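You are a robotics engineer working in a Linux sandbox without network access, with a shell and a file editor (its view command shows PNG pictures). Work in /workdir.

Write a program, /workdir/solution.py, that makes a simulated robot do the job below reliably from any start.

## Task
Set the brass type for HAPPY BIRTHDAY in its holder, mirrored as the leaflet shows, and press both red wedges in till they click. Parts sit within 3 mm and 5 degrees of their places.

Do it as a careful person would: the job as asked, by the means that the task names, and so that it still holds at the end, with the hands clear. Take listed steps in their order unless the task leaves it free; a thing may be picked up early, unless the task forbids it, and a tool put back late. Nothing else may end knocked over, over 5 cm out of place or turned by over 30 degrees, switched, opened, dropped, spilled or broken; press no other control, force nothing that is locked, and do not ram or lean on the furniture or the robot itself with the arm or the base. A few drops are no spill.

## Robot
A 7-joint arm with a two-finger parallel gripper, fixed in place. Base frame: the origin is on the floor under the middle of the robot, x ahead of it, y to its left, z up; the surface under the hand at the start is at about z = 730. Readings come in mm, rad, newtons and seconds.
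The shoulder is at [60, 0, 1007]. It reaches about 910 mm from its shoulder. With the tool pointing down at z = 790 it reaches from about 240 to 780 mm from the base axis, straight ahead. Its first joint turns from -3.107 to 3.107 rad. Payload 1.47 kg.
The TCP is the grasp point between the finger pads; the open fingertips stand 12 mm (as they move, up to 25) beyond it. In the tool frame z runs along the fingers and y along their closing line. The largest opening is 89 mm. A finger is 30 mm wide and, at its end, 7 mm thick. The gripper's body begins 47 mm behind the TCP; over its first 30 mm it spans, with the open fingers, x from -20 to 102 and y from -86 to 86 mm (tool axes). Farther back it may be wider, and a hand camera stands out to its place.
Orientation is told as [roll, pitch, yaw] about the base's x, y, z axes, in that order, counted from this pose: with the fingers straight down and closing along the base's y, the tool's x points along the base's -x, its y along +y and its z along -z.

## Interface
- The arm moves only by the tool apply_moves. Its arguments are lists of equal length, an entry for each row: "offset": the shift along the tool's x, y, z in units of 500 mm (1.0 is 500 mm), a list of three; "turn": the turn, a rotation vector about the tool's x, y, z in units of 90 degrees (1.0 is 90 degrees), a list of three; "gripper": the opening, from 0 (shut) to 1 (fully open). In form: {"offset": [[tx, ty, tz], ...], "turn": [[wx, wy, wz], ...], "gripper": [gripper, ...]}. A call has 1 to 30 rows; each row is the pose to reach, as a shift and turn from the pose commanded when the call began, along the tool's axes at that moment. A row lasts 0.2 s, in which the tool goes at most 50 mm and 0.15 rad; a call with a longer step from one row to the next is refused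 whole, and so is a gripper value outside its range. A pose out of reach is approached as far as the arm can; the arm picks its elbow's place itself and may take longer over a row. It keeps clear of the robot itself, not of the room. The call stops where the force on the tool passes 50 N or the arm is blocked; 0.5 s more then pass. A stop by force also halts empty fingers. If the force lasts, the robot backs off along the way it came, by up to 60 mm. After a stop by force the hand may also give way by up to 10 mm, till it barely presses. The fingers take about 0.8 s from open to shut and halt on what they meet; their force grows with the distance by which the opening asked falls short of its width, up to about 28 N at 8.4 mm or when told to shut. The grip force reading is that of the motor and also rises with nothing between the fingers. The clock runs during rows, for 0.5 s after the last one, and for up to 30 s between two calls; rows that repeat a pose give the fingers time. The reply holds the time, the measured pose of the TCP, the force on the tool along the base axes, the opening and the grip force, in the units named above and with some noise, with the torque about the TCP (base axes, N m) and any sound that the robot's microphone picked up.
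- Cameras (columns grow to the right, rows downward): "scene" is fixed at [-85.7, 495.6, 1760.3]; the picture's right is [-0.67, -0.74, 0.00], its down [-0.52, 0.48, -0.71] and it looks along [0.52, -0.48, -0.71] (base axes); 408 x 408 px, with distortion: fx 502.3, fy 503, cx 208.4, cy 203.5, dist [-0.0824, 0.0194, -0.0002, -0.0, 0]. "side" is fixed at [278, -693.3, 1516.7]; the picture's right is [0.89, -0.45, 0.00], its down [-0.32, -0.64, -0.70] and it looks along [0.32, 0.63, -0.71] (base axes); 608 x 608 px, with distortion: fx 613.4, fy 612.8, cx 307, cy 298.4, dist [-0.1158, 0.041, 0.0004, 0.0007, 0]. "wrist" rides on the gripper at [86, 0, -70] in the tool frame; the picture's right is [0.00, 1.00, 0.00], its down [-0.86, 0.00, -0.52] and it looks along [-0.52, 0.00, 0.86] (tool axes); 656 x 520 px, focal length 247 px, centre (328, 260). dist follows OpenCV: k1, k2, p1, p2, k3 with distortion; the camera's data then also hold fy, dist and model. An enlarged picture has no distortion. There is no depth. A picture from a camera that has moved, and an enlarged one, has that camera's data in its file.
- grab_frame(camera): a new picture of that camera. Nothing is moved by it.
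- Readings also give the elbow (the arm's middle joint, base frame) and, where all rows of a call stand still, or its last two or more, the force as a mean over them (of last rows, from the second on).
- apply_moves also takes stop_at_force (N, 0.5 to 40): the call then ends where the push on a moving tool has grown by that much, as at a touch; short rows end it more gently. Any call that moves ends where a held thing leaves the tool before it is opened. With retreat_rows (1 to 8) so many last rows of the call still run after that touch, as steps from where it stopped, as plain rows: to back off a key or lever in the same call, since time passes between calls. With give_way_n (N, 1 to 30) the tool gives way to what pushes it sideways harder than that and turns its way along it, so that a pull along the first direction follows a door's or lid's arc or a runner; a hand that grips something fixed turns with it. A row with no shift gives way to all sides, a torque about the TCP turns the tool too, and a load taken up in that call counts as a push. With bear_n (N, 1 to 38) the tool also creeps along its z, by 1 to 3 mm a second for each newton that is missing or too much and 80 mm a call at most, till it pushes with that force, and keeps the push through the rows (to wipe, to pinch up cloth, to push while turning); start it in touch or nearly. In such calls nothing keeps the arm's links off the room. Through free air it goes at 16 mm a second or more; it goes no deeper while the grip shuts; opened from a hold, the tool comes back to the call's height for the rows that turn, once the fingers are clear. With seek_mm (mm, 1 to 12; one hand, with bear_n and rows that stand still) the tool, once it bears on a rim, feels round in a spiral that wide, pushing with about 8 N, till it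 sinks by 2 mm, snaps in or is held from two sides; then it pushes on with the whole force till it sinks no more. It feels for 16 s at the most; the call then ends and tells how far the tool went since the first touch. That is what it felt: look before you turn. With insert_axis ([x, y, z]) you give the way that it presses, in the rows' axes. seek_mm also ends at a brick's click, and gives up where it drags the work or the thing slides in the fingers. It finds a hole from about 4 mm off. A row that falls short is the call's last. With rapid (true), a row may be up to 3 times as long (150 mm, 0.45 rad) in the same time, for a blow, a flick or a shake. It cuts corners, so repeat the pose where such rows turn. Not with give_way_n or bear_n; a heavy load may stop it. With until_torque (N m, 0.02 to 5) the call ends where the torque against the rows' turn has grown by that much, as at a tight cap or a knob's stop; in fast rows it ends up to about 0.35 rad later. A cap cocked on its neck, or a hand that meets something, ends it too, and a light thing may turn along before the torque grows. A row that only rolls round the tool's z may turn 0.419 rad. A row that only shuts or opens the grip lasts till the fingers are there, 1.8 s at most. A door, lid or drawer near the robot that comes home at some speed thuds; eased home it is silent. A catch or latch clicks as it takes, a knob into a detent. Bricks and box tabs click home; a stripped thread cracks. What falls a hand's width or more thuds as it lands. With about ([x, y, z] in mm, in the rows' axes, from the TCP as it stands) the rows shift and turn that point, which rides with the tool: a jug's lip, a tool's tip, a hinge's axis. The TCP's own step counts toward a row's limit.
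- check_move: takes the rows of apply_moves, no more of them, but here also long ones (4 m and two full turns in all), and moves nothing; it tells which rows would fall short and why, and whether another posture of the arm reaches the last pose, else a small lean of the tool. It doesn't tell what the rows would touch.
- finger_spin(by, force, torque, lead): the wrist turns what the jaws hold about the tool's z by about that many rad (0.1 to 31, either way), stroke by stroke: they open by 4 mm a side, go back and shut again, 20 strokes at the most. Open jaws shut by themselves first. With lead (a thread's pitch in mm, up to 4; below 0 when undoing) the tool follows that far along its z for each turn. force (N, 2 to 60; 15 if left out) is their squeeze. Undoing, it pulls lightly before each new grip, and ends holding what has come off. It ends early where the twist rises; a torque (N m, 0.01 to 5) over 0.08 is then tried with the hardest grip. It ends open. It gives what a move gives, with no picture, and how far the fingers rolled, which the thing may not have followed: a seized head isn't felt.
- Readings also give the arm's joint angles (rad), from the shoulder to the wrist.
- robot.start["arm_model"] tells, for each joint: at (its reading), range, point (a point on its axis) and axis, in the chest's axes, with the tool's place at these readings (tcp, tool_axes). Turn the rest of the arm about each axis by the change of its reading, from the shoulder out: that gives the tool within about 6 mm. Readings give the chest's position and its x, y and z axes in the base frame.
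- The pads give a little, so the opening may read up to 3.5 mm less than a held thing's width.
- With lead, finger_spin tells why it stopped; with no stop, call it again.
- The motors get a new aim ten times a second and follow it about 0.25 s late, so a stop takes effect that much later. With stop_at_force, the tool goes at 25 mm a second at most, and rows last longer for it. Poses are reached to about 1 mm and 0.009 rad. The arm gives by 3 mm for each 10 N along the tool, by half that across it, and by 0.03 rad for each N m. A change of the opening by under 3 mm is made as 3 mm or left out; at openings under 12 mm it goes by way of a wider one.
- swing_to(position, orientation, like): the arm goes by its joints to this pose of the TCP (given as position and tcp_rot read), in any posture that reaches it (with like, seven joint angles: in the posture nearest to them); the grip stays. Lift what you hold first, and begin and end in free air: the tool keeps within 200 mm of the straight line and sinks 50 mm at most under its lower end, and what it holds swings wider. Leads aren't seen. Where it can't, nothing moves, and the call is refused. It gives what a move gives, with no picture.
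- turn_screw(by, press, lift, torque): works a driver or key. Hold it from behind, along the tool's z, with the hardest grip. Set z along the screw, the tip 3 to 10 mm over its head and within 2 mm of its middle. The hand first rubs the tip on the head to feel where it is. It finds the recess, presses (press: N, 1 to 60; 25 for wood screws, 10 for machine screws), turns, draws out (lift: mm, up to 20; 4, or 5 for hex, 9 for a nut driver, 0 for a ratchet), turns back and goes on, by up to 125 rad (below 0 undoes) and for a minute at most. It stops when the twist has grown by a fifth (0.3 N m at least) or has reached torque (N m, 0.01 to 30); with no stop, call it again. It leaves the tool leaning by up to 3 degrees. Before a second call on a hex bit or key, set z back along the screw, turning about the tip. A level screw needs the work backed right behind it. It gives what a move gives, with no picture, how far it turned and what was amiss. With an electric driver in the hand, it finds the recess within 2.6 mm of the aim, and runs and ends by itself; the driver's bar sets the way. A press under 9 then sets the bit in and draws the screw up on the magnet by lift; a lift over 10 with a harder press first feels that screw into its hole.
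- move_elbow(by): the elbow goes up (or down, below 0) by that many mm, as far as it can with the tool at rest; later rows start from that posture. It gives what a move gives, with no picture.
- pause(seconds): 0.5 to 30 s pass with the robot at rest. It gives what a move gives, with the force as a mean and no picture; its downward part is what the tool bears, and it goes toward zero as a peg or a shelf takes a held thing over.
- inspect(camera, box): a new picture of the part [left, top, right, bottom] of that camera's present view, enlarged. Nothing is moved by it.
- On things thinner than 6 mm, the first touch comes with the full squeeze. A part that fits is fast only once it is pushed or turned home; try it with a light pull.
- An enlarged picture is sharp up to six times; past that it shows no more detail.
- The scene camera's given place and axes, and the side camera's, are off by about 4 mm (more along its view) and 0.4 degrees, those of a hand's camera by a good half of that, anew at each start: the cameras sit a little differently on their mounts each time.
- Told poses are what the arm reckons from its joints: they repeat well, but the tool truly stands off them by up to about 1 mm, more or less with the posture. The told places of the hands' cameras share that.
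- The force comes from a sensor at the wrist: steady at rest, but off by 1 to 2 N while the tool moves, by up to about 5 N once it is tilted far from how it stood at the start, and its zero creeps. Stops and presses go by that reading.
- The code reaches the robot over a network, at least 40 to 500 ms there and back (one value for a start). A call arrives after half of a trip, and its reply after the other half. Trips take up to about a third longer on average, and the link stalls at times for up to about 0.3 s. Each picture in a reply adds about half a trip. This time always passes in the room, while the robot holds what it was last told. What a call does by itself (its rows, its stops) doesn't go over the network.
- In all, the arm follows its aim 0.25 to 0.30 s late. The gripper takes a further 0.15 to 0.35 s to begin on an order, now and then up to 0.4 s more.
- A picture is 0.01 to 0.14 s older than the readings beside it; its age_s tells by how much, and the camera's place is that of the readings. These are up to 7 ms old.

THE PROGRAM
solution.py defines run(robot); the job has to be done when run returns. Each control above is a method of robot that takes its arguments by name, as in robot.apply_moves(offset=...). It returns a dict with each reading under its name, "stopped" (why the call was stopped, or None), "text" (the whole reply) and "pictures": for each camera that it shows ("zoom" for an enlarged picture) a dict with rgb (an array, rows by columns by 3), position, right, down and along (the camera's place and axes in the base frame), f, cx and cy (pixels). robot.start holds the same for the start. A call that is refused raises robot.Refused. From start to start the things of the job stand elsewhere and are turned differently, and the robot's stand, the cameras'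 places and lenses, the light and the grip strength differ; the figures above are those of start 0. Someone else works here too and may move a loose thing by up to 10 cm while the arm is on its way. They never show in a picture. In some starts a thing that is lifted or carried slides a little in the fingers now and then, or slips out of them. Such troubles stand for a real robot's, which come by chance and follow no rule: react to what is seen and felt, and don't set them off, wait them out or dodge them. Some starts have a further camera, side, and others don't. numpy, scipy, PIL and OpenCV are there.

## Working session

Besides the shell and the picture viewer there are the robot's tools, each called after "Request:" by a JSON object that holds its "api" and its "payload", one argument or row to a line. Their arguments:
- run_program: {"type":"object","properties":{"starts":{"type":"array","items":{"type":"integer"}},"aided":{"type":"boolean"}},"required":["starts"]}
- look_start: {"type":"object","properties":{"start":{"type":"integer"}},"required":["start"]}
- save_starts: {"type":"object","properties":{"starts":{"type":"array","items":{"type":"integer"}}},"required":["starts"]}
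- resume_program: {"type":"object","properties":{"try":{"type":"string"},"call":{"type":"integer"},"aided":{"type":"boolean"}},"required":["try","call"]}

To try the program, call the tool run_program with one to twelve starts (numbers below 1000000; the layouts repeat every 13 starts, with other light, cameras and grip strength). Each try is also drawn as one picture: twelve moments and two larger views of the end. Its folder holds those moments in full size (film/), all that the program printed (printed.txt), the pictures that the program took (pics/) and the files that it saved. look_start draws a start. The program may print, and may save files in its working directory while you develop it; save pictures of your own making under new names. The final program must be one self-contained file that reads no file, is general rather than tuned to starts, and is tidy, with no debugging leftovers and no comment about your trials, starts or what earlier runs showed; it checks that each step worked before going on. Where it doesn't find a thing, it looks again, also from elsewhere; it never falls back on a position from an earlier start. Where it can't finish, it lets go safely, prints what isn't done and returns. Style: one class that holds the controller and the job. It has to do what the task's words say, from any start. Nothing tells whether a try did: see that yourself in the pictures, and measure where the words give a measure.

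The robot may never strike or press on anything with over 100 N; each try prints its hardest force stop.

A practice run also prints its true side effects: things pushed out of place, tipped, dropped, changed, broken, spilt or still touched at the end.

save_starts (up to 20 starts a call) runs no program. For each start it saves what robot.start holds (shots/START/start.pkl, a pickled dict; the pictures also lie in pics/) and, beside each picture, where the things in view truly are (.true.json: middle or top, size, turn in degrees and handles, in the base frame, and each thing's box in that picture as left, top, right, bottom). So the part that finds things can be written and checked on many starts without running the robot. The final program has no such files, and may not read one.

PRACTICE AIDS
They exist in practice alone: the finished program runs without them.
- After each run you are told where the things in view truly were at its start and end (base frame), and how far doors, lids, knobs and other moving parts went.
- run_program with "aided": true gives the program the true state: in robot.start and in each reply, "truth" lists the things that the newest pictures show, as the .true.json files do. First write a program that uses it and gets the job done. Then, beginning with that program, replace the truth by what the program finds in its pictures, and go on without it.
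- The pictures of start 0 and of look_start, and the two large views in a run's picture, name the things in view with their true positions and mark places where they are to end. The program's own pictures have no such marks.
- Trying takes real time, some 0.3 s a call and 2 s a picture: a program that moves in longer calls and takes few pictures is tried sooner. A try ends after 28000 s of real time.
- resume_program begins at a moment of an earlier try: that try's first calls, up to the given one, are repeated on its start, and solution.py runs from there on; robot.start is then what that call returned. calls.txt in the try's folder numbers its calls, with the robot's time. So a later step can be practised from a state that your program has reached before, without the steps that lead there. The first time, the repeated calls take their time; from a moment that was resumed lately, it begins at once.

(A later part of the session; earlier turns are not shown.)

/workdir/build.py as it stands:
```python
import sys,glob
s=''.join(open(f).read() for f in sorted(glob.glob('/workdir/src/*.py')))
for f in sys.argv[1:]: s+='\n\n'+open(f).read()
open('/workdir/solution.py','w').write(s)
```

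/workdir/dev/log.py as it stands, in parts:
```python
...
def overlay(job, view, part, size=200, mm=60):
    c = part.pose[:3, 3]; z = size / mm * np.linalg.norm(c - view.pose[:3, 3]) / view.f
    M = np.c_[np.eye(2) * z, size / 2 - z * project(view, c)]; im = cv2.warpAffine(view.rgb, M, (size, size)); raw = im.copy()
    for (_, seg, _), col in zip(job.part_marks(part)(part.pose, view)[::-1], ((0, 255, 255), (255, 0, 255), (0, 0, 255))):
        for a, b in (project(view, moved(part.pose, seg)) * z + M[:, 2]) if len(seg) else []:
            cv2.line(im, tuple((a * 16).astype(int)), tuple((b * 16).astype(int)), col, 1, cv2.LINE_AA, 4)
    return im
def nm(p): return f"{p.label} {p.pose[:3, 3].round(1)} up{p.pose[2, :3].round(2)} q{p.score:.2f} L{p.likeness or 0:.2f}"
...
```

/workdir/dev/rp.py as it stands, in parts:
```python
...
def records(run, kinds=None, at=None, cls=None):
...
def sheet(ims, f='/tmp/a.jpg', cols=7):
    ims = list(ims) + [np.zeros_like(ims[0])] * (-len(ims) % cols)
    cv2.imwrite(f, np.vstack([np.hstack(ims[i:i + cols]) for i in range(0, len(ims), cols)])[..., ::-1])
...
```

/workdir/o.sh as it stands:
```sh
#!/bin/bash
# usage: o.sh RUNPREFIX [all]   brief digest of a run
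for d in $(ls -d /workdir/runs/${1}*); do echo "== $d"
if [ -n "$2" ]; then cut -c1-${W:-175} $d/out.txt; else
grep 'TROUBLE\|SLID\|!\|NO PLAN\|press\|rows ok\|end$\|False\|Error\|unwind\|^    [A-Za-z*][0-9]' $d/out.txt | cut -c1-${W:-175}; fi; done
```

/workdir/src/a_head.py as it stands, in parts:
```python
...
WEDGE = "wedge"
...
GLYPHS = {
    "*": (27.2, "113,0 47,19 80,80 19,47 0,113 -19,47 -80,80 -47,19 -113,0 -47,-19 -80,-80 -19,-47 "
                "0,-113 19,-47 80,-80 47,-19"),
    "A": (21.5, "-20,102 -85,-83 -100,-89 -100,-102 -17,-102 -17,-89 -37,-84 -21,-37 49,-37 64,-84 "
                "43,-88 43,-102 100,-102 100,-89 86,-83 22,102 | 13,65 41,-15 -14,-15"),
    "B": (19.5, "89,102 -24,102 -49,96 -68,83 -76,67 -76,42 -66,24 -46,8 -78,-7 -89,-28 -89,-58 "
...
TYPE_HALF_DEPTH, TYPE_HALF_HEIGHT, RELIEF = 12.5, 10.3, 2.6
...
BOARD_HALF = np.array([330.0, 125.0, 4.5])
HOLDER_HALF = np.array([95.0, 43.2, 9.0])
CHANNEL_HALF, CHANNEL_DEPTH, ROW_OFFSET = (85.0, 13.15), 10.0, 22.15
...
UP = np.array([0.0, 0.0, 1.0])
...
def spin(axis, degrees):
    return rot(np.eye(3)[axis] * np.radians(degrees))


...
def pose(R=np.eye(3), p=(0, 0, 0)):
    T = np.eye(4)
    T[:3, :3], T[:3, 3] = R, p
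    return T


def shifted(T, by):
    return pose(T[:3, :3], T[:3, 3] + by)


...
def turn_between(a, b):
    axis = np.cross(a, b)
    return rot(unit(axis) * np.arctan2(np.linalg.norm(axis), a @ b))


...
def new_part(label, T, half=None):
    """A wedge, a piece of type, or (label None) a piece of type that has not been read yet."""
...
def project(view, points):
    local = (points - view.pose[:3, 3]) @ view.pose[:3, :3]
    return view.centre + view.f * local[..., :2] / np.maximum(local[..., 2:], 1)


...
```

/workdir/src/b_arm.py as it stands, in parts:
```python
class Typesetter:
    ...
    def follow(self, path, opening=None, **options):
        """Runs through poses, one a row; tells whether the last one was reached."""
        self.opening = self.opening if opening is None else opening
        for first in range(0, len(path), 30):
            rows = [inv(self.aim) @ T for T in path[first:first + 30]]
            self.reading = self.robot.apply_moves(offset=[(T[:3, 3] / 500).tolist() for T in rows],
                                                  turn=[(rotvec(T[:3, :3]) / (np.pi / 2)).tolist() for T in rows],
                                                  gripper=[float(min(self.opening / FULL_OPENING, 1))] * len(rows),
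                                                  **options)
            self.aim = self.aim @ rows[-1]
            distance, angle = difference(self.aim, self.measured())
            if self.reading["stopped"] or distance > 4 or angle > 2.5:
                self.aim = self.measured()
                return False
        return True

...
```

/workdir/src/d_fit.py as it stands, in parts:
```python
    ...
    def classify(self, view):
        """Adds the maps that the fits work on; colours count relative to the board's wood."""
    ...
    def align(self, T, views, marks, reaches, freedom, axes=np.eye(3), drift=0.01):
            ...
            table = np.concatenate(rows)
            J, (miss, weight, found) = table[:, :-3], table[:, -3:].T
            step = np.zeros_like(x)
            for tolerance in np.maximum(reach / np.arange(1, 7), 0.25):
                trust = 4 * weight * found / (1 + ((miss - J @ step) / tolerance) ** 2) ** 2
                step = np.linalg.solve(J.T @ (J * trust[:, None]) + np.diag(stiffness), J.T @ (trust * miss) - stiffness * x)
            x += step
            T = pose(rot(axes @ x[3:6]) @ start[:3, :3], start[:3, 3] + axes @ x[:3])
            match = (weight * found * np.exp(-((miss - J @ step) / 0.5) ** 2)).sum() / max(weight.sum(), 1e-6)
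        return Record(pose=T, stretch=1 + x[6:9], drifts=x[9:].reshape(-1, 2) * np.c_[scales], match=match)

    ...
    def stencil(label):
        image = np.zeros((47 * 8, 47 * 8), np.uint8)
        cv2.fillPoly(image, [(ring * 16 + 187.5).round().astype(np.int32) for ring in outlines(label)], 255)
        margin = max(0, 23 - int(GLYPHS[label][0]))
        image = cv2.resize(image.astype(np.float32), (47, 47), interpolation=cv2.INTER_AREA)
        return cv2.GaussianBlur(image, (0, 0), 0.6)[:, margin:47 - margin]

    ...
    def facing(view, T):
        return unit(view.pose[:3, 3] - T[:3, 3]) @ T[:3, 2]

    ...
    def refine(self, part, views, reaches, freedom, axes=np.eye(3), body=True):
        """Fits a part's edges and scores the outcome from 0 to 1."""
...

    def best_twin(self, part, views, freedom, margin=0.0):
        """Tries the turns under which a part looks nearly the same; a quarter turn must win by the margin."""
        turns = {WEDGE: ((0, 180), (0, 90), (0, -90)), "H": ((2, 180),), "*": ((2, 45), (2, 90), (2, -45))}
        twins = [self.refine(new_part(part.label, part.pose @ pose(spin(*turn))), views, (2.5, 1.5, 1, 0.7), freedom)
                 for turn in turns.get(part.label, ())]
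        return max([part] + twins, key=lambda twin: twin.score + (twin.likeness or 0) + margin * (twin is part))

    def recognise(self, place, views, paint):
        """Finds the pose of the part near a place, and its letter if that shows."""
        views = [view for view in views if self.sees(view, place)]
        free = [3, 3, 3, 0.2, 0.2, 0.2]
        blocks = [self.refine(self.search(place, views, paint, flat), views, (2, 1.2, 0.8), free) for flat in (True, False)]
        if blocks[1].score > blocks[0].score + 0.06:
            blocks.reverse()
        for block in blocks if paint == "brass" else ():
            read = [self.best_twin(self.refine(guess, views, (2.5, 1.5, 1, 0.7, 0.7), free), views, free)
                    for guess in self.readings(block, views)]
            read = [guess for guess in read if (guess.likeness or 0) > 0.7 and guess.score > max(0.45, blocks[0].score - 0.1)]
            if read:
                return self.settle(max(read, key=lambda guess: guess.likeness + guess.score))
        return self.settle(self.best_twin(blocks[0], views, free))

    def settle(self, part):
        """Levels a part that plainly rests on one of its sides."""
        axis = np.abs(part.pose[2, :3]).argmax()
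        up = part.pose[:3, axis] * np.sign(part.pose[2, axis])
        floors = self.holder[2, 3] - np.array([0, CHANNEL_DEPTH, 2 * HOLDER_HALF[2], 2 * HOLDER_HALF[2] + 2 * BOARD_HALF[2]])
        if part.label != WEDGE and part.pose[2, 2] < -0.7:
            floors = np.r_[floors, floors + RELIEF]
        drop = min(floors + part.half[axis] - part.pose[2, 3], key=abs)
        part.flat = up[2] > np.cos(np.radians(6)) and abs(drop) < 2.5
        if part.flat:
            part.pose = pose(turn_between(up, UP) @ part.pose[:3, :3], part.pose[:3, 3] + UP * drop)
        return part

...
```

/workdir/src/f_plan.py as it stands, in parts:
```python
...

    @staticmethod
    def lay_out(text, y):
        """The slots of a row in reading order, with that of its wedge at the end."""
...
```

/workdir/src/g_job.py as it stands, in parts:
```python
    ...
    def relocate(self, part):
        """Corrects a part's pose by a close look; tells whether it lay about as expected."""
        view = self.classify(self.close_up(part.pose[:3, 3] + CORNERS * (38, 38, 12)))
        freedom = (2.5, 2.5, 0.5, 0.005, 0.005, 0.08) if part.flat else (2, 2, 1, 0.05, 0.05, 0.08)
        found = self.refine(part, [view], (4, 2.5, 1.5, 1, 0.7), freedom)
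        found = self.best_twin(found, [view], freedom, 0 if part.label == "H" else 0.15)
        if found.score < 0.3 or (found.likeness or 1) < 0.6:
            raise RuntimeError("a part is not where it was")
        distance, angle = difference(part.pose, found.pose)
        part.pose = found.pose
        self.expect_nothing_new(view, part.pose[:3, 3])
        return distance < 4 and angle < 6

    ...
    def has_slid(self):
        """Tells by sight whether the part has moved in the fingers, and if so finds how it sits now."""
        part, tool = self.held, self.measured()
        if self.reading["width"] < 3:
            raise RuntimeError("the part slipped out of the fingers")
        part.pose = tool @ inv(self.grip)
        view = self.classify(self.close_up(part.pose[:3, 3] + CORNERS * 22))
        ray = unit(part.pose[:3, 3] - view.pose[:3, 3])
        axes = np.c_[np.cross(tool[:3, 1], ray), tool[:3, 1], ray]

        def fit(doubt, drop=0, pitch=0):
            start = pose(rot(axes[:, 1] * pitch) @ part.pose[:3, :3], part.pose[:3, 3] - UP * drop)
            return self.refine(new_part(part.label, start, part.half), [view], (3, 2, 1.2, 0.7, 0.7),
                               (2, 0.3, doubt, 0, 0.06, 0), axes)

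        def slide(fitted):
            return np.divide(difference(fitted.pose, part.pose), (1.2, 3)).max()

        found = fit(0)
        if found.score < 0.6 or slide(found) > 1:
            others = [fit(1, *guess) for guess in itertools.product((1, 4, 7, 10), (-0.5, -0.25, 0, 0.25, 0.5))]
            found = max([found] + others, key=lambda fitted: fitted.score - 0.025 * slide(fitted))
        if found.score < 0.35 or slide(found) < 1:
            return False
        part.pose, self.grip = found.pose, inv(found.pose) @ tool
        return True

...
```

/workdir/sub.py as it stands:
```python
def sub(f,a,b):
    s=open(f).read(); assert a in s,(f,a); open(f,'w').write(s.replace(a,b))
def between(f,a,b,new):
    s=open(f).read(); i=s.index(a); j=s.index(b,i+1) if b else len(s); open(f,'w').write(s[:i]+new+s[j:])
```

Request:
{"api": "run_program", "payload": {
  "starts": [2,11,7,12]
}}

```text
start 2: the program ran to its end; ended at 1093 s after 556 calls; force stops 0; side effects: none; picture: runs/026_start2/film.png
truly, at the start (base frame, mm): star type middle [705.0, -157.0, 751.0], turned -65.0 degrees; letter h type middle [637.0, 442.0, 751.0], turned -60.0 degrees; letter a type middle [520.0, 40.0, 741.0], turned 22.0 degrees; letter p type middle [644.0, 313.0, 751.0], turned -48.0 degrees; letter p type middle [745.0, 497.0, 739.0], turned -89.0 degrees; letter y type middle [550.0, 417.0, 751.0], turned -58.0 degrees; star type middle [559.0, -155.0, 751.0], turned 81.0 degrees; letter b type middle [723.0, 358.0, 751.0], turned 165.0 degrees; letter i type middle [706.0, -22.0, 751.0], turned -102.0 degrees; letter r type middle [549.0, 287.0, 751.0], turned -126.0 degrees; letter t type middle [784.0, 312.0, 751.0], turned 89.0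 degrees; letter h type middle [788.0, 466.0, 751.0], turned -36.0 degrees; letter d type middle [562.0, 167.0, 751.0], turned 100.0 degrees; letter a type middle [772.0, -17.0, 751.0], turned 15.0 degrees; letter y type middle [647.0, -69.0, 751.0], turned 62.0 degrees; locking wedge middle [630.0, -13.0, 746.0], turned -87.0 degrees
truly, at the end (base frame, mm): star type middle [659.0, 201.0, 759.0], turned -90.0 degrees; letter h type middle [614.0, 141.0, 759.0], turned -90.0 degrees; letter a type middle [614.0, 183.0, 759.0], turned -90.0 degrees; letter p type middle [658.0, 139.0, 759.0], turned -90.0 degrees; letter p type middle [659.0, 157.0, 759.0], turned -90.0 degrees; letter y type middle [614.0, 204.0, 759.0], turned -90.0 degrees; star type middle [658.0, 74.0, 759.0], turned 90.0 degrees; letter b type middle [614.0, 70.0, 759.0], turned -90.0 degrees; letter i type middle [614.0, 86.0, 759.0], turned -90.0 degrees; letter r type middle [614.0, 102.0, 759.0], turned -90.0 degrees; letter t type middle [614.0, 121.0, 759.0], turned -90.0 degrees; letter h type middle [658.0, 98.0, 759.0], turned -90.0 degrees; letter d type middle [614.0, 162.0, 759.0], turned -90.0 degrees; letter a type middle [658.0, 119.0, 759.0], turned -90.0 degrees; letter y type middle [659.0, 177.0, 759.0], turned -90.0 degrees; locking wedge middle [614.0, 223.0, 757.0], turned 90.0 degrees
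Starting afresh: the arm stopped on its way (stopped in row 4: the held thing left the tool; the commanded pose is now the measured one).
Both rows are set and locked.
#################

start 11: the program ran to its end; ended at 1119 s after 721 calls; force stops 0; side effects: none; picture: runs/026_start11/film.png
truly, at the start (base frame, mm): star type middle [483.0, -36.0, 747.0], turned 42.0 degrees; letter h type middle [480.0, 32.0, 745.0], turned 87.0 degrees; letter a type middle [473.0, -196.0, 741.0], turned 157.0 degrees; letter p type middle [707.0, -191.0, 751.0], turned 96.0 degrees; letter p type middle [511.0, 172.0, 751.0], turned 104.0 degrees; letter y type middle [693.0, 323.0, 751.0], turned 5.0 degrees; star type middle [686.0, -350.0, 746.0], turned 60.0 degrees; letter b type middle [738.0, 192.0, 751.0], turned -179.0 degrees; letter i type middle [624.0, -152.0, 751.0], turned 99.0 degrees; letter r type middle [607.0, -321.0, 751.0], turned 22.0 degrees; letter t type middle [759.0, 108.0, 739.0], turned 0.0 degrees; letter h type middle [502.0, 319.0, 751.0], turned -138.0 degrees; letter d type middle [772.0, 289.0, 743.0], turned 92.0 degrees; letter a type middle [666.0, -161.0, 751.0], turned 96.0 degrees; letter y type middle [620.0, -225.0, 751.0], turned 5.0 degrees; locking wedge middle [688.0, 185.0, 746.0], turned -67.0 degrees
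truly, at the end (base frame, mm): star type middle [608.0, -77.0, 759.0], turned -90.0 degrees; letter h type middle [608.0, -53.0, 759.0], turned -90.0 degrees; letter a type middle [564.0, 33.0, 759.0], turned -90.0 degrees; letter p type middle [608.0, -11.0, 759.0], turned -90.0 degrees; letter p type middle [609.0, 7.0, 759.0], turned -90.0 degrees; letter y type middle [564.0, 54.0, 759.0], turned -90.0 degrees; star type middle [609.0, 51.0, 759.0], turned -90.0 degrees; letter b type middle [563.0, -80.0, 759.0], turned -90.0 degrees; letter i type middle [564.0, -65.0, 759.0], turned 90.0 degrees; letter r type middle [564.0, -49.0, 759.0], turned -90.0 degrees; letter t type middle [564.0, -29.0, 759.0], turned -90.0 degrees; letter h type middle [564.0, -9.0, 759.0], turned -90.0 degrees; letter d type middle [564.0, 12.0, 759.0], turned -90.0 degrees; letter a type middle [608.0, -31.0, 759.0], turned -90.0 degrees; letter y type middle [608.0, 27.0, 759.0], turned -90.0 degrees; locking wedge middle [564.0, 73.0, 757.0], turned -90.0 degrees
Starting afresh: the arm stopped on its way (stopped in row 4: the held thing left the tool; the commanded pose is now the measured one).
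Starting afresh: the arm stopped on its way (stopped in row 4: the held thing left the tool; the commanded pose is now the measured one).
Starting afresh: the arm stopped on its way (stopped in row 7: the held thing left the tool; the commanded pose is now the measured one).
Both rows are set and locked.
#################

start 7: the program ran to its end; ended at 559 s after 351 calls; force stops 0; side effects: ty is still touched; picture: runs/026_start7/film.png
truly, at the start (base frame, mm): star type middle [602.0, -273.0, 751.0], turned -165.0 degrees; letter h type middle [474.0, 97.0, 740.0], turned -102.0 degrees; letter a type middle [480.0, -225.0, 746.0], turned -80.0 degrees; letter p type middle [731.0, -174.0, 751.0], turned 178.0 degrees; letter p type middle [484.0, 199.0, 747.0], turned -62.0 degrees; letter y type middle [609.0, 388.0, 746.0], turned 178.0 degrees; star type middle [507.0, -316.0, 743.0], turned 178.0 degrees; letter b type middle [705.0, 253.0, 751.0], turned -148.0 degrees; letter i type middle [581.0, -109.0, 751.0], turned -179.0 degrees; letter r type middle [529.0, -166.0, 751.0], turned -100.0 degrees; letter t type middle [664.0, 263.0, 751.0], turned 23.0 degrees; letter h type middle [534.0, 225.0, 751.0], turned 21.0 degrees; letter d type middle [650.0, 360.0, 751.0], turned -111.0 degrees; letter a type middle [671.0, -170.0, 751.0], turned 100.0 degrees; letter y type middle [718.0, -99.0, 751.0], turned -141.0 degrees; locking wedge middle [657.0, -83.0, 746.0], turned 4.0 degrees
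truly, at the end (base frame, mm): star type middle [607.0, -27.0, 759.0], turned -90.0 degrees; letter h type middle [472.0, 95.0, 779.0], turned 140.0 degrees; letter a type middle [480.0, -226.0, 746.0], turned -81.0 degrees; letter p type middle [607.0, 39.0, 759.0], turned -90.0 degrees; letter p type middle [607.0, 57.0, 759.0], turned -90.0 degrees; letter y type middle [609.0, 389.0, 746.0], turned 178.0 degrees; star type middle [608.0, 101.0, 759.0], turned -90.0 degrees; letter b type middle [563.0, -30.0, 759.0], turned -90.0 degrees; letter i type middle [563.0, -15.0, 759.0], turned 90.0 degrees; letter r type middle [563.0, 1.0, 759.0], turned -90.0 degrees; letter t type middle [563.0, 21.0, 759.0], turned -90.0 degrees; letter h type middle [608.0, -3.0, 759.0], turned -90.0 degrees; letter d type middle [650.0, 360.0, 751.0], turned -111.0 degrees; letter a type middle [607.0, 19.0, 759.0], turned -90.0 degrees; letter y type middle [607.0, 77.0, 759.0], turned -90.0 degrees; locking wedge middle [657.0, -83.0, 746.0], turned 4.0 degrees
Starting afresh: the arm stopped on its way (None).
The part is set down where it is: the arm stopped on its way (None).
Starting afresh: row 1 steps farther than a row can; nothing moved.
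The part is set down where it is: row 1 steps farther than a row can; nothing moved.
Starting afresh: row 1 steps farther than a row can; nothing moved.
The part is set down where it is: row 1 steps farther than a row can; nothing moved.
Starting afresh: row 1 steps farther than a row can; nothing moved.
The part is set down where it is: row 1 steps farther than a row can; nothing moved.
Starting afresh: row 1 steps farther than a row can; nothing moved.
The part is set down where it is: row 1 steps farther than a row can; nothing moved.
Starting afresh: row 1 steps farther than a row can; nothing moved.
The part is set down where it is: row 1 steps farther than a row can; nothing moved.
Starting afresh: row 1 steps farther than a row can; nothing moved.
The part is set down where it is: row 1 steps farther than a row can; nothing moved.
Starting afresh: row 1 steps farther than a row can; nothing moved.
The part is set down where it is: row 1 steps farther than a row can; nothing moved.
Starting afresh: row 1 steps farther than a row can; nothing moved.
The part is set down where it is: row 1 steps farther than a row can; nothing moved.
The hand could not be cleared: row 1 steps farther than a row can; nothing moved.
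Not done: set the H, set the D, set the A, set the Y, set the wedge, set the wedge, press a wedge home, press a wedge home
###########......

start 12: the program ran to its end; ended at 1596 s after 1169 calls; force stops 0; side effects: none; picture: runs/026_start12/film.png
truly, at the start (base frame, mm): star type middle [766.0, -255.0, 743.0], turned -97.0 degrees; letter h type middle [498.0, 253.0, 751.0], turned 126.0 degrees; letter a type middle [566.0, -270.0, 751.0], turned -116.0 degrees; letter p type middle [624.0, -77.0, 751.0], turned 95.0 degrees; letter p type middle [584.0, 386.0, 747.0], turned 28.0 degrees; letter y type middle [511.0, 151.0, 751.0], turned -147.0 degrees; star type middle [512.0, -91.0, 751.0], turned -23.0 degrees; letter b type middle [655.0, 223.0, 751.0], turned 94.0 degrees; letter i type middle [757.0, -133.0, 736.0], turned 180.0 degrees; letter r type middle [476.0, -227.0, 740.0], turned 47.0 degrees; letter t type middle [736.0, 170.0, 751.0], turned -147.0 degrees; letter h type middle [531.0, 361.0, 751.0], turned -1.0 degrees; letter d type middle [715.0, 331.0, 751.0], turned -117.0 degrees; letter a type middle [610.0, 205.0, 751.0], turned 40.0 degrees; letter y type middle [620.0, -175.0, 751.0], turned 5.0 degrees; locking wedge middle [755.0, -78.0, 737.0], turned 2.0 degrees
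truly, at the end (base frame, mm): star type middle [608.0, 100.0, 759.0], turned -90.0 degrees; letter h type middle [608.0, -3.0, 759.0], turned -90.0 degrees; letter a type middle [564.0, 83.0, 759.0], turned -90.0 degrees; letter p type middle [608.0, 39.0, 759.0], turned -90.0 degrees; letter p type middle [608.0, 57.0, 759.0], turned -90.0 degrees; letter y type middle [608.0, 77.0, 759.0], turned -90.0 degrees; star type middle [608.0, -27.0, 759.0], turned 90.0 degrees; letter b type middle [563.0, -30.0, 759.0], turned -90.0 degrees; letter i type middle [563.0, -15.0, 759.0], turned 90.0 degrees; letter r type middle [563.0, 1.0, 759.0], turned -90.0 degrees; letter t type middle [563.0, 21.0, 759.0], turned -90.0 degrees; letter h type middle [564.0, 41.0, 759.0], turned -90.0 degrees; letter d type middle [563.0, 62.0, 759.0], turned -90.0 degrees; letter a type middle [607.0, 19.0, 759.0], turned -90.0 degrees; letter y type middle [564.0, 104.0, 759.0], turned -90.0 degrees; locking wedge middle [564.0, 123.0, 757.0], turned 90.0 degrees
Starting afresh: the arm stopped on its way (stopped in row 12: the held thing left the tool; the commanded pose is now the measured one).
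Starting afresh: the arm stopped on its way (stopped in row 16: the held thing left the tool; the commanded pose is now the measured one).
Starting afresh: the arm stopped on its way (stopped in row 25: the held thing left the tool; the commanded pose is now the measured one).
Starting afresh: a part is not where it was.
Starting afresh: a part does not show clearly.
Starting afresh: a part is not where it was.
Starting afresh: a part does not show clearly.
Starting afresh: the fingers did not get hold of a part as planned.
Starting afresh: the arm stopped on its way (stopped in row 30: the held thing left the tool; the commanded pose is now the measured one).
Starting afresh: the arm stopped on its way (stopped in row 13: the held thing left the tool; the commanded pose is now the measured one).
Both rows are set and locked.
#################
```

```bash
cd /workdir; W=150 ./o.sh 026_start7 | head -30; grep -n "err\|^[0-9]" runs/026_start7/moves.txt | tail -8 | cut -c1-200;  W=160 ./o.sh 026_start7 1 | grep -B8 -m1 TROUBLE; W=150 ./o.sh 026_start12 | grep -v unwind
```

```text
== /workdir/runs/026_start7
    w0.68 w0.63 N0.71 N0.81 Y0.83 A0.86 D0.90 Y0.87 K0.91 P0.87 *0.87 P0.92 B0.91 R0.91 A0.92 E0.94 T0.92 I0.88 H0.92
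[179 296s]   hold SLID [0. 0. 0.] -0.0 q0.00 L0.00 w27.2
[179 296s]   hold SLID [-0.92 -0.    0.48] -28.5 q0.36 L0.00 w27.2
[185 303s]   hold SLID [0.3  0.   0.28] -0.3 q0.36 L0.00 w27.2
[185 303s]   hold SLID [-4.15  0.01  0.27] -14.1 q1.00 L0.00 w27.2
[187 306s] TROUBLE RuntimeError('the arm stopped on its way (None)') ['put', 'lower', 'move']
[191 315s]   unwind [ 0.48  0.28  0.41  2.13 -0.46  0.9   2.08]
    w0.69 w0.63 N0.83 Y0.85 *0.75 A0.89 K0.91 D0.90 B0.91 E0.95 T0.90 R0.93 I0.88
[334 553s] TROUBLE Refused('row 1 steps farther than a row can; nothing moved') ['follow', 'g', 'call', '_answer']
[334 553s] end
503:331 542.2 apply_moves rows=3 {} p=[426.  123.8 777.9] F=[ 0.8 -0.4  0.2] w=32.8 q=[ 0.48  0.25  0.28  2.65 -1.73  1.06  2.85]  
504:      err [-0.07  0.05 -0.73] [-0.    0.35  0.24]
505:332 545.2 apply_moves rows=10 {'stop_at_force': 8.0} p=[455.2 106.1 758.2] F=[ 1.1 -0.3  0.3] w=32.8 q=[ 0.43  0.35  0.22  2.6  -1.86  1.04  2.89]  
506:      err [ 0.96 -0.51 -1.12] [-0.    0.35  0.24]
508:333 546.9 apply_moves rows=2 {} p=[455.2 106.2 758.4] F=[ 1.1 -0.3  0.6] w=25.2 q=[ 0.43  0.35  0.22  2.6  -1.86  1.04  2.89]  
509:      err [ 0.96 -0.41 -0.92] [-0.09  0.4   0.06]
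510:334 552.6 apply_moves rows=24 {} p=[455.2 106.5 797.4] F=[ 0.9 -0.6 -0.8] w=25.2 q=[ 0.42  0.21  0.24  2.6  -1.67  1.    2.74]  
511:      err [ 0.97 -0.11  3.38] [0.05 0.31 0.05]
[170 271s] plan None [ 507.3 -314.3  742.5] up[-0. -1.  0.] q0.80 L0.00 -> mat[420. 240. 740.] up[0. 0. 1.] merit 117 w27/38 tilt 35/55 tw 1.0/1.9 g[  0.  -19.8
[173 282s]   hover d [-0.18  0.36 -0.12] 0.1deg q0.77 L0.00
[175 287s]   feel [ 0.82 -0.29  0.13] F [ 0.5 -0.6  0.4]
[179 296s]   hold SLID [0. 0. 0.] -0.0 q0.00 L0.00 w27.2
[179 296s]   hold SLID [-0.92 -0.    0.48] -28.5 q0.36 L0.00 w27.2
[182 300s]   feel [-0.73 -0.67 29.37] F [ 1.1 -0.6 -1.1]
[185 303s]   hold SLID [0.3  0.   0.28] -0.3 q0.36 L0.00 w27.2
[185 303s]   hold SLID [-4.15  0.01  0.27] -14.1 q1.00 L0.00 w27.2
[187 306s] TROUBLE RuntimeError('the arm stopped on its way (None)') ['put', 'lower', 'move']
== /workdir/runs/026_start12
    w0.60 w0.44 N0.75 N0.86 N0.37 P0.81 D0.93 T0.86 K0.89 P0.85 A0.90 H0.89 *0.77 H0.88 A0.90 Y0.87 Y0.93 E0.94 B0.92
   ! 59 stopped in row 12: the held thing left the tool; the command {} [0.1 0.1 0. ]
[59 53s] TROUBLE RuntimeError('the arm stopped on its way (stopped in row 12: the held thing left the tool; the commanded pose is now the ['put', 'tra
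    w0.62 w0.51 N0.89 N0.81 N0.36 P0.78 *0.72 T0.86 D0.93 K0.89 A0.90 P0.85 H0.91 E0.94 H0.88 B0.93 Y0.93 Y0.88 A0.92
[120 123s]   hold SLID [ 0.48 -0.02  0.4 ] 3.8 q0.93 L0.94 w27.4
[120 123s]   hold SLID [-0.98 -0.02  1.72] 2.7 q0.97 L0.95 w27.4
   ! 171 stopped in row 16: the held thing left the tool; the command {} [-0.2  0.   0.1]
[171 211s] TROUBLE RuntimeError('the arm stopped on its way (stopped in row 16: the held thing left the tool; the commanded pose is now the ['put', 't
    w0.64 w0.50 N0.68 N0.85 N0.56 P0.76 A0.74 T0.85 D0.93 K0.91 A0.90 P0.87 H0.89 Y0.87 E0.94 Y0.94 B0.94
[247 306s]   hold SLID [ 0.83 -0.27  0.67] -3.5 q0.69 L0.68 w25.2
[247 306s]   hold SLID [-1.14  0.01  3.76] -2.1 q0.93 L0.82 w25.2
   ! 343 stopped in row 25: the held thing left the tool; the command {'heard': 'thud'} [ 0.1  0.2 -0.3]
[343 477s] TROUBLE RuntimeError('the arm stopped on its way (stopped in row 25: the held thing left the tool; the commanded pose is now the ['put', 't
    w0.61 w0.49 N0.66 N0.77 N0.31 T0.88 D0.92 A0.91 K0.90 H0.88 Y0.93 E0.94 B0.93
[400 538s] TROUBLE RuntimeError('a part is not where it was') ['pick', 'relocate', 'relocate']
    w0.72 w0.62 N0.63 N0.86 N0.50 T0.88 D0.92 K0.90 A0.91 H0.88 E0.94 Y0.93 B0.93
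[460 611s] TROUBLE RuntimeError('a part does not show clearly') ['pick']
    w0.61 w0.49 N0.65 N0.78 N0.31 T0.84 D0.92 K0.89 A0.89 H0.85 E0.95 B0.93 Y0.93
[515 671s] TROUBLE RuntimeError('a part is not where it was') ['pick', 'relocate', 'relocate']
    w0.54 w0.61 N0.56 N0.84 N0.25 D0.90 T0.88 K0.90 A0.92 H0.86 B0.93 E0.94 Y0.93
[585 757s] TROUBLE RuntimeError('a part does not show clearly') ['pick']
    w0.60 w0.48 N0.67 N0.83 N0.30 T0.87 D0.93 K0.89 A0.90 H0.87 E0.95 Y0.93 B0.94
[687 893s] TROUBLE RuntimeError('the fingers did not get hold of a part as planned') ['pick']
    w0.61 w0.50 N0.79 N0.37 T0.89 D0.93 K0.90 A0.89 H0.88 B0.92 Y0.94 E0.94
   ! 738 stopped in row 30: the held thing left the tool; the command {} [ 0.1 -0.1  0.3]
[738 946s] TROUBLE RuntimeError('the arm stopped on its way (stopped in row 30: the held thing left the tool; the commanded pose is now the ['put', 't
    w0.61 w0.45 N0.82 N0.47 T0.88 K0.90 D0.93 A0.92 H0.88 Y0.94 E0.94 B0.71
   ! 852 stopped in row 13: the held thing left the tool; the command {} [ 0.1  0.3 -0.1]
[852 1108s] TROUBLE RuntimeError('the arm stopped on its way (stopped in row 13: the held thing left the tool; the commanded pose is now the ['put', '
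    w0.62 w0.50 N0.85 N0.69 T0.85 D0.92 K0.90 A0.91 H0.86 E0.94 Y0.93
[1067 1422s] rows ok
[1075 1437s]   hold SLID [0.15 0.   0.14] 0.9 q0.50 L0.00 w25.2
[1075 1437s]   hold SLID [-1.52 -0.01  1.95] -3.3 q0.55 L0.00 w25.2
   ! 1111 None {'heard': 'snap'} [-8.2 -1.5 18.8]
[1112 1499s] press True
[1141 1556s]   hold SLID [ 0.79 -0.02  0.76] 5.1 q0.73 L0.00 w25.2
[1141 1556s]   hold SLID [ 0.25 -0.02  1.57] -0.6 q0.78 L0.00 w25.2
   ! 1164 None {'heard': 'snap'} [-7.5 -1.5 18.4]
[1165 1593s] press True
[1169 1596s] rows ok
[1169 1596s] end
```

```bash
cd /workdir && cat > /tmp/e.py <<'EOF'
from sub import *
A,B,C,D,E,F,G=['src/'+n+'.py' for n in ('a_head','b_arm','c_eye','d_fit','e_scene','f_plan','g_job')]
sub(B,'''            self.aim = self.aim @ rows[-1]
''','''            self.aim = path[first:first + 30][-1]
''')
EOF
PYTHONPATH=. python /tmp/e.py; W=170 ./o.sh 026_start12 1 | awk -F'[][ ]' '$2>=343 && $2<=740' | grep -v "unwind\|feel\|holder" | head -70
```

```text
[343 477s] TROUBLE RuntimeError('the arm stopped on its way (stopped in row 25: the held thing left the tool; the commanded pose is now the ['put', 'travel', 'move']
[398 530s] round None [397.8 326.8 743.6] up[ 0. -1.  0.] q0.66 L0.00 -> * [396.5 327.2 743.7] up[-0. -1.  0.] q0.73 L0.86
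[398 530s] plan * [396.5 327.2 743.7] up[-0. -1.  0.] q0.73 L0.86 -> mat[420. 240. 741.] up[0. 0. 1.] merit 113 w27/35 tilt 60/30 tw 1.7/1.4 g[  0.  -16.6  22.9] 0.4s
[400 538s]   hover d [-0.49  0.1  -0.13] 0.2deg q0.68 L0.59
[400 538s] TROUBLE RuntimeError('a part is not where it was') ['pick', 'relocate', 'relocate']
[453 591s] round None [396.4 327.3 742.9] up[-0. -1.  0.] q0.63 L0.00 -> * [396.4 327.3 742.9] up[ 0. -1.  0.] q0.76 L0.85
[453 591s] plan * [396.4 327.3 742.9] up[ 0. -1.  0.] q0.76 L0.85 -> mat[420. 300. 741.] up[0. 0. 1.] merit 113 w27/35 tilt 40/50 tw -1.5/-1.6 g[  0.  -21.5  19.5] 0.4s
[456 602s]   hover d [ 0.24 -0.8  -0.67] 45.0deg q0.90 L0.86
[456 602s] plan * [396.7 326.5 742.3] up[-0.71 -0.71 -0.  ] q0.76 L0.85 -> mat[420. 240. 743.] up[ 0. -1.  0.] merit 82 w23/31 tilt 20/25 tw 0.1/-0.5 g[ -9.7 -20.6   1.3]
[458 606s]   hover d [-0.63  0.61 -0.06] 45.2deg q0.76 L0.00
[458 606s] plan * [396.  327.1 742.2] up[ 0. -1. -0.] q0.76 L0.85 -> mat[420. 300. 741.] up[0. 0. 1.] merit 113 w27/35 tilt 40/50 tw -1.5/-1.6 g[  0.  -21.5  19.5] 0.3s
[460 611s]   hover d [ 1.99 -1.67 -0.66] 45.0deg q0.94 L0.88
[460 611s] TROUBLE RuntimeError('a part does not show clearly') ['pick']
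[513 663s] round None [396.6 327.4 743.2] up[-0. -1.  0.] q0.65 L0.00 -> * [396.3 327.3 743.3] up[ 0. -1. -0.] q0.74 L0.86
[513 663s] plan * [396.3 327.3 743.3] up[ 0. -1. -0.] q0.74 L0.86 -> mat[420. 240. 741.] up[0. 0. 1.] merit 101 w27/35 tilt 60/30 tw 1.7/1.4 g[  0.  -16.6  22.9] 0.4s
[515 671s]   hover d [-0.24  0.33 -0.19] 0.4deg q0.70 L0.60
[515 671s] TROUBLE RuntimeError('a part is not where it was') ['pick', 'relocate', 'relocate']
[568 725s] round None [ 760.2 -134.3  740.9] up[ 0.  0. -1.] q0.25 L0.00 -> I [ 757.8 -133.6  748.7] up[-0.94 -0.   -0.33] q0.25 L0.70
[578 743s] round None [397.7 326.5 742.3] up[-0. -1.  0.] q0.56 L0.00 -> * [396.4 327.1 743.5] up[-0. -1. -0.] q0.74 L0.86
[578 743s] plan * [396.4 327.1 743.5] up[-0. -1. -0.] q0.74 L0.86 -> mat[420. 300. 741.] up[0. 0. 1.] merit 101 w27/35 tilt 40/50 tw -1.5/-1.6 g[  0.  -21.5  19.5] 0.3s
[580 746s]   hover d [-0.75  0.67 -0.52] 45.0deg q0.85 L0.84
[580 746s] plan * [395.7 327.8 743. ] up[-0.71 -0.71 -0.  ] q0.74 L0.86 -> mat[420. 240. 744.] up[ 0. -1.  0.] merit 82 w23/31 tilt 25/20 tw 0.1/0.6 g[ -8.6 -20.4   1.3] 
[583 752s]   hover d [ 0.58 -0.3  -0.46] 45.2deg q0.77 L0.00
[583 752s] plan * [396.2 327.5 742.6] up[ 0. -1. -0.] q0.74 L0.86 -> mat[420. 300. 741.] up[0. 0. 1.] merit 101 w27/35 tilt 40/50 tw -1.5/-1.6 g[  0.  -21.5  19.5] 0.4s
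[585 757s]   hover d [ 1.12 -1.23 -0.63] 45.0deg q0.92 L0.87
[585 757s] TROUBLE RuntimeError('a part does not show clearly') ['pick']
[639 808s] round None [397.2 326.5 743.5] up[-0.  1.  0.] q0.67 L0.00 -> * [396.3 327.3 743.5] up[-0. -1.  0.] q0.74 L0.85
[639 808s] plan * [396.3 327.3 743.5] up[-0. -1.  0.] q0.74 L0.85 -> mat[400. 320. 744.] up[ 0. -1.  0.] merit 89 w23/31 tilt 0/0 tw 0.1/0.1 g[ -0.1 -18.4   1.3] 0.4s
[641 815s]   hover d [ 0.1   0.22 -0.71] 0.2deg q0.86 L0.00
[647 823s]   hold  [0.07 0.15 0.07] 0.6 q0.89 L0.00 w23.0
[652 830s] plan * [400.2 320.5 743.5] up[-0. -1. -0.] q0.74 L0.85 -> mat[400. 320. 741.] up[0. 0. 1.] merit 107 w27/35 tilt 40/50 tw 1.7/1.9 g[  0.  -21.1  23.1] 0.4s
[654 835s]   hover d [-0.   -0.09 -0.38] 0.3deg q0.97 L0.00
[660 846s]   hold  [-0.26 -0.   -0.21] 0.2 q0.99 L0.00 w27.4
[665 853s] plan * [400.2 320.8 741.3] up[0. 0. 1.] q0.74 L0.85 -> SLOT merit 145 w25/33 tilt 0/0 tw 0.4/1.8 g[-4.1  0.  28.6] 0.5s
[667 858s]   hover d [ 0.05  0.45 -0.5 ] 45.3deg q0.90 L0.93
[673 869s]   hold  [-0.1  -0.01 -0.09] -1.3 q0.84 L0.82 w25.2
[680 877s]   seated * True [ 1.2   0.03 -0.9 ] [-0.09 -1.66 -0.13] q0.88 L0.95
[680 877s] plan B [655.1 223.  750.3] up[0. 0. 1.] q0.94 L0.97 -> SLOT merit 145 w25/33 tilt 0/0 tw -1.3/1.5 g[-0.3  0.  26.6] 0.5s
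[682 884s]   hover d [-0.29  0.55 -0.33] 0.2deg q0.94 L0.91
[687 893s] TROUBLE RuntimeError('the fingers did not get hold of a part as planned') ['pick']
[731 922s] plan B [709.4 241.3 750.1] up[-0.  0.  1.] q0.92 L0.95 -> SLOT merit 145 w25/33 tilt 0/0 tw -1.3/1.5 g[-0.3  0.  26.6] 0.4s
[733 932s]   hover d [-0.23  0.18 -0.28] 0.2deg q0.94 L0.89
[738 946s] TROUBLE RuntimeError('the arm stopped on its way (stopped in row 30: the held thing left the tool; the commanded pose is now the ['put', 'travel', 'move']
```

```bash
cd /workdir && cat > /tmp/t.py <<'EOF'
exec(open('dev/rp.py').read())
ims=[]
for n,kind,s,args in records('026_start12',['relocate'],at=range(395,590)):
    part=args[0]; v=s.classify(s.views[0]); fr=(2.5, 2.5, 0.5, 0.005, 0.005, 0.08)
    f=s.refine(part,[v],(4,2.5,1.5,1,.7),fr); print(n,nm(part),'|',nm(f), round(s.facing(v,part.pose),2))
    e=new_part(None,shifted(part.pose,(0,0,300)),part.half)
    o=overlay(s,v,f,260,56)
    c=f.pose[:3,3]; z=260/56*np.linalg.norm(c-v.pose[:3,3])/v.f; raw=cv2.warpAffine(v.rgb,np.c_[np.eye(2)*z,130-z*project(v,c)],(260,260))
    ims+=[raw,o]
sheet(ims[:12],cols=6)
EOF
python /tmp/t.py
```

```text
399 * [396.5 327.2 743.7] up[-0. -1.  0.] q0.73 L0.86 | * [396.  327.3 743.6] up[ 0. -1.  0.] q0.68 L0.59 0.5
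455 * [396.4 327.3 742.9] up[ 0. -1.  0.] q0.76 L0.85 | * [396.2 327.1 742.6] up[ 0. -1. -0.] q0.57 L0.95 0.93
457 * [396.7 326.5 742.3] up[-0.71 -0.71 -0.  ] q0.76 L0.85 | * [393.5 324.9 742.5] up[-0.71 -0.71 -0.  ] q0.58 L0.00 0.01
459 * [396.  327.1 742.2] up[ 0. -1. -0.] q0.76 L0.85 | * [397.3 326.  741.9] up[ 0. -1. -0.] q0.58 L0.95 0.93
514 * [396.3 327.3 743.3] up[ 0. -1. -0.] q0.74 L0.86 | * [396.1 327.6 743.1] up[-0. -1.  0.] q0.70 L0.60 0.5
579 * [396.4 327.1 743.5] up[-0. -1. -0.] q0.74 L0.86 | * [395.2 328.2 743.4] up[ 0. -1. -0.] q0.58 L0.94 0.93
582 * [395.7 327.8 743. ] up[-0.71 -0.71 -0.  ] q0.74 L0.86 | * [395.4 326.5 743. ] up[-0.71 -0.71 -0.  ] q0.55 L0.00 0.01
584 * [396.2 327.5 742.6] up[ 0. -1. -0.] q0.74 L0.86 | * [396.8 326.7 742.3] up[ 0. -1. -0.] q0.58 L0.95 0.93
```

View /tmp/a.jpg

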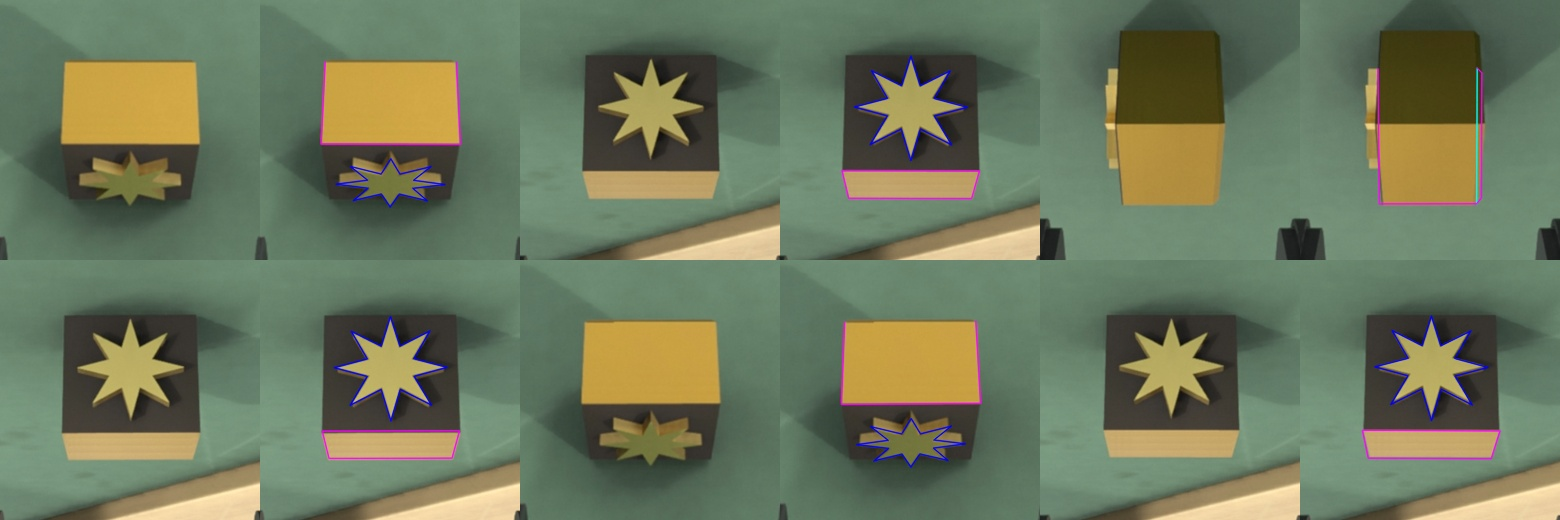

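```bash
cd /workdir && cat > /tmp/t.py <<'EOF'
exec(open('dev/rp.py').read())
cases=[]
for run in ('026_start12','026_start11','026_start2','026_start7','025_start10'):
  for n,kind,s,args in records(run,['relocate']):
    part=args[0]
    if part.label=='*' and part.flat and s.facing(s.views[0],part.pose)>.6: cases.append((s,part,s.classify(s.views[0])))
print(len(cases))
fr=(2.5, 2.5, 0.5, 0.005, 0.005, 0.08)
for ro,ri in itertools.product((113,110,107,104),(51,48,45)):
    pts=[(r*np.cos(a),r*np.sin(a)) for k in range(16) for a in [k*np.pi/8] for r in [ri if k%2 else ro]]
    GLYPHS['*']=(27.2,' '.join(f'{x:.0f},{y:.0f}' for x,y in pts)); q=[];L=[]
    for s,part,v in cases:
        s.stencils['*']=s.stencil('*'); f=s.refine(new_part('*',part.pose),[v],(4,2.5,1.5,1,.7),fr); q.append(f.score); L.append(f.likeness)
    print(ro,ri,np.mean(q).round(3),np.mean(L).round(3),np.array(q).round(2))
EOF
python /tmp/t.py
```

```text
13
113 51 0.79 0.941 [0.92 0.84 0.56 0.58 0.56 0.57 0.84 0.89 0.91 0.9  0.89 0.92 0.89]
113 48 0.854 0.966 [0.97 0.89 0.63 0.63 0.64 0.63 0.91 0.97 0.97 0.97 0.94 0.98 0.96]
113 45 0.869 0.971 [0.98 0.9  0.66 0.65 0.67 0.65 0.92 0.98 0.98 0.99 0.95 0.99 0.98]
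110 51 0.811 0.949 [0.94 0.85 0.58 0.58 0.58 0.58 0.87 0.92 0.94 0.93 0.9  0.95 0.92]
110 48 0.859 0.97 [0.97 0.9  0.64 0.63 0.65 0.63 0.92 0.98 0.98 0.98 0.94 0.99 0.97]
110 45 0.864 0.974 [0.97 0.9  0.65 0.63 0.67 0.64 0.91 0.99 0.98 0.99 0.94 0.99 0.98]
107 51 0.828 0.953 [0.96 0.87 0.59 0.59 0.6  0.59 0.89 0.95 0.96 0.95 0.91 0.96 0.94]
107 48 0.86 0.972 [0.97 0.9  0.63 0.62 0.64 0.62 0.91 0.98 0.98 0.99 0.94 0.99 0.98]
107 45 0.855 0.975 [0.96 0.88 0.64 0.62 0.66 0.62 0.89 0.98 0.97 0.99 0.94 0.98 0.98]
104 51 0.838 0.956 [0.97 0.88 0.6  0.59 0.6  0.59 0.9  0.96 0.97 0.96 0.93 0.98 0.96]
104 48 0.855 0.972 [0.97 0.89 0.62 0.61 0.64 0.61 0.9  0.99 0.98 0.99 0.94 0.99 0.98]
104 45 0.841 0.973 [0.95 0.86 0.62 0.6  0.65 0.61 0.87 0.98 0.96 0.98 0.94 0.97 0.97]
```

```bash
cd /workdir && cat > /tmp/e.py <<'EOF'
from sub import *
A,B,C,D,E,F,G=['src/'+n+'.py' for n in ('a_head','b_arm','c_eye','d_fit','e_scene','f_plan','g_job')]
between(A,'''    "*": (27.2''','''    "A":''','''    "*": (27.2, "111,0 42,18 78,78 18,42 0,111 -18,42 -78,78 -42,18 -111,0 -42,-18 -78,-78 -18,-42 "
                "0,-111 18,-42 78,-78 42,-18"),
''')
sub(D,'/ max(weight.sum(), 1e-6)','/ max(weight.sum(), 30)')
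between(D,'    def best_twin(','    def recognise','''    def best_twin(self, part, views, freedom, margin=0.0):
        """Tries the turns under which a part looks nearly the same; one of them has to win by the margin."""
        turns = {WEDGE: ((0, 180), (0, 90), (0, -90)), "H": ((2, 180),), "*": ((2, 45), (2, 90), (2, -45))}
        twins = [self.refine(new_part(part.label, part.pose @ pose(spin(*turn))), views, (2.5, 1.5, 1, 0.7), freedom)
                 for turn in turns.get(part.label, ())]
        return max([part] + twins, key=lambda twin: twin.score + (twin.likeness or 0) + margin * (twin is part)
                   + 0.3 * (self.levelled(twin) is not None))

''')
between(D,'    def settle(','    @staticmethod\n    def sees','''    def levelled(self, part):
        """The exact pose of a part that plainly rests on one of its sides, else None."""
        axis = np.abs(part.pose[2, :3]).argmax()
        up = part.pose[:3, axis] * np.sign(part.pose[2, axis])
        floors = self.holder[2, 3] - np.array([0, CHANNEL_DEPTH, 2 * HOLDER_HALF[2], 2 * HOLDER_HALF[2] + 2 * BOARD_HALF[2]])
        if part.label != WEDGE and part.pose[2, 2] < -0.7:
            floors = np.r_[floors, floors + RELIEF]
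        drop = min(floors + part.half[axis] - part.pose[2, 3], key=abs)
        if up[2] < np.cos(np.radians(6)) or abs(drop) > 2.5:
            return None
        return pose(turn_between(up, UP) @ part.pose[:3, :3], part.pose[:3, 3] + UP * drop)

    def settle(self, part):
        levelled = self.levelled(part)
        if levelled is not None:
            part.pose = levelled
        part.flat = levelled is not None
        return part

''')
sub(G,'if found.score < 0.35 or slide(found) < 1:','if found.score < 0.45 or slide(found) < 1:')
sub(G,'''        if found.score < 0.3 or (found.likeness or 1) < 0.6:''','''        if found.score < 0.3 or (found.likeness or 1) < 0.9 * self.facing(view, found.pose) - 0.2:''')
EOF
PYTHONPATH=. python /tmp/e.py; python build.py dev/log.py; python -c "import solution"; cat > /tmp/t.py <<'EOF'
exec(open('dev/rp.py').read())
import collections; Q=collections.defaultdict(list)
for run in ('026_start12','026_start11','026_start2','026_start7'):
  for n,kind,s,args in records(run,['relocate']):
    part=args[0]
    if part.label and part.flat and s.facing(s.views[0],part.pose)>.6:
        f=s.refine(new_part(part.label,part.pose),[s.classify(s.views[0])],(4,2.5,1.5,1,.7),(2.5, 2.5, 0.5, 0.005, 0.005, 0.08)); Q[part.label].append((f.score,f.likeness or 0))
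for k,v in sorted(Q.items()): print(k,len(v),np.median(v,0),np.min(v,0))
EOF
python /tmp/t.py
```

```text
* 11 [0.92 0.97] [0.64 0.97]
A 9 [0.92 0.9 ] [0.85 0.8 ]
B 6 [0.93 0.9 ] [0.9  0.86]
D 3 [0.93 0.93] [0.9  0.92]
H 7 [0.92 0.94] [0.91 0.84]
I 4 [0.9 0.8] [0.88 0.74]
P 8 [0.92 0.91] [0.64 0.82]
R 5 [0.93 0.93] [0.9  0.88]
T 5 [0.91 0.92] [0.89 0.89]
Y 7 [0.91 0.85] [0.89 0.82]
wedge 8 [0.68 0.  ] [0.57 0.  ]
```

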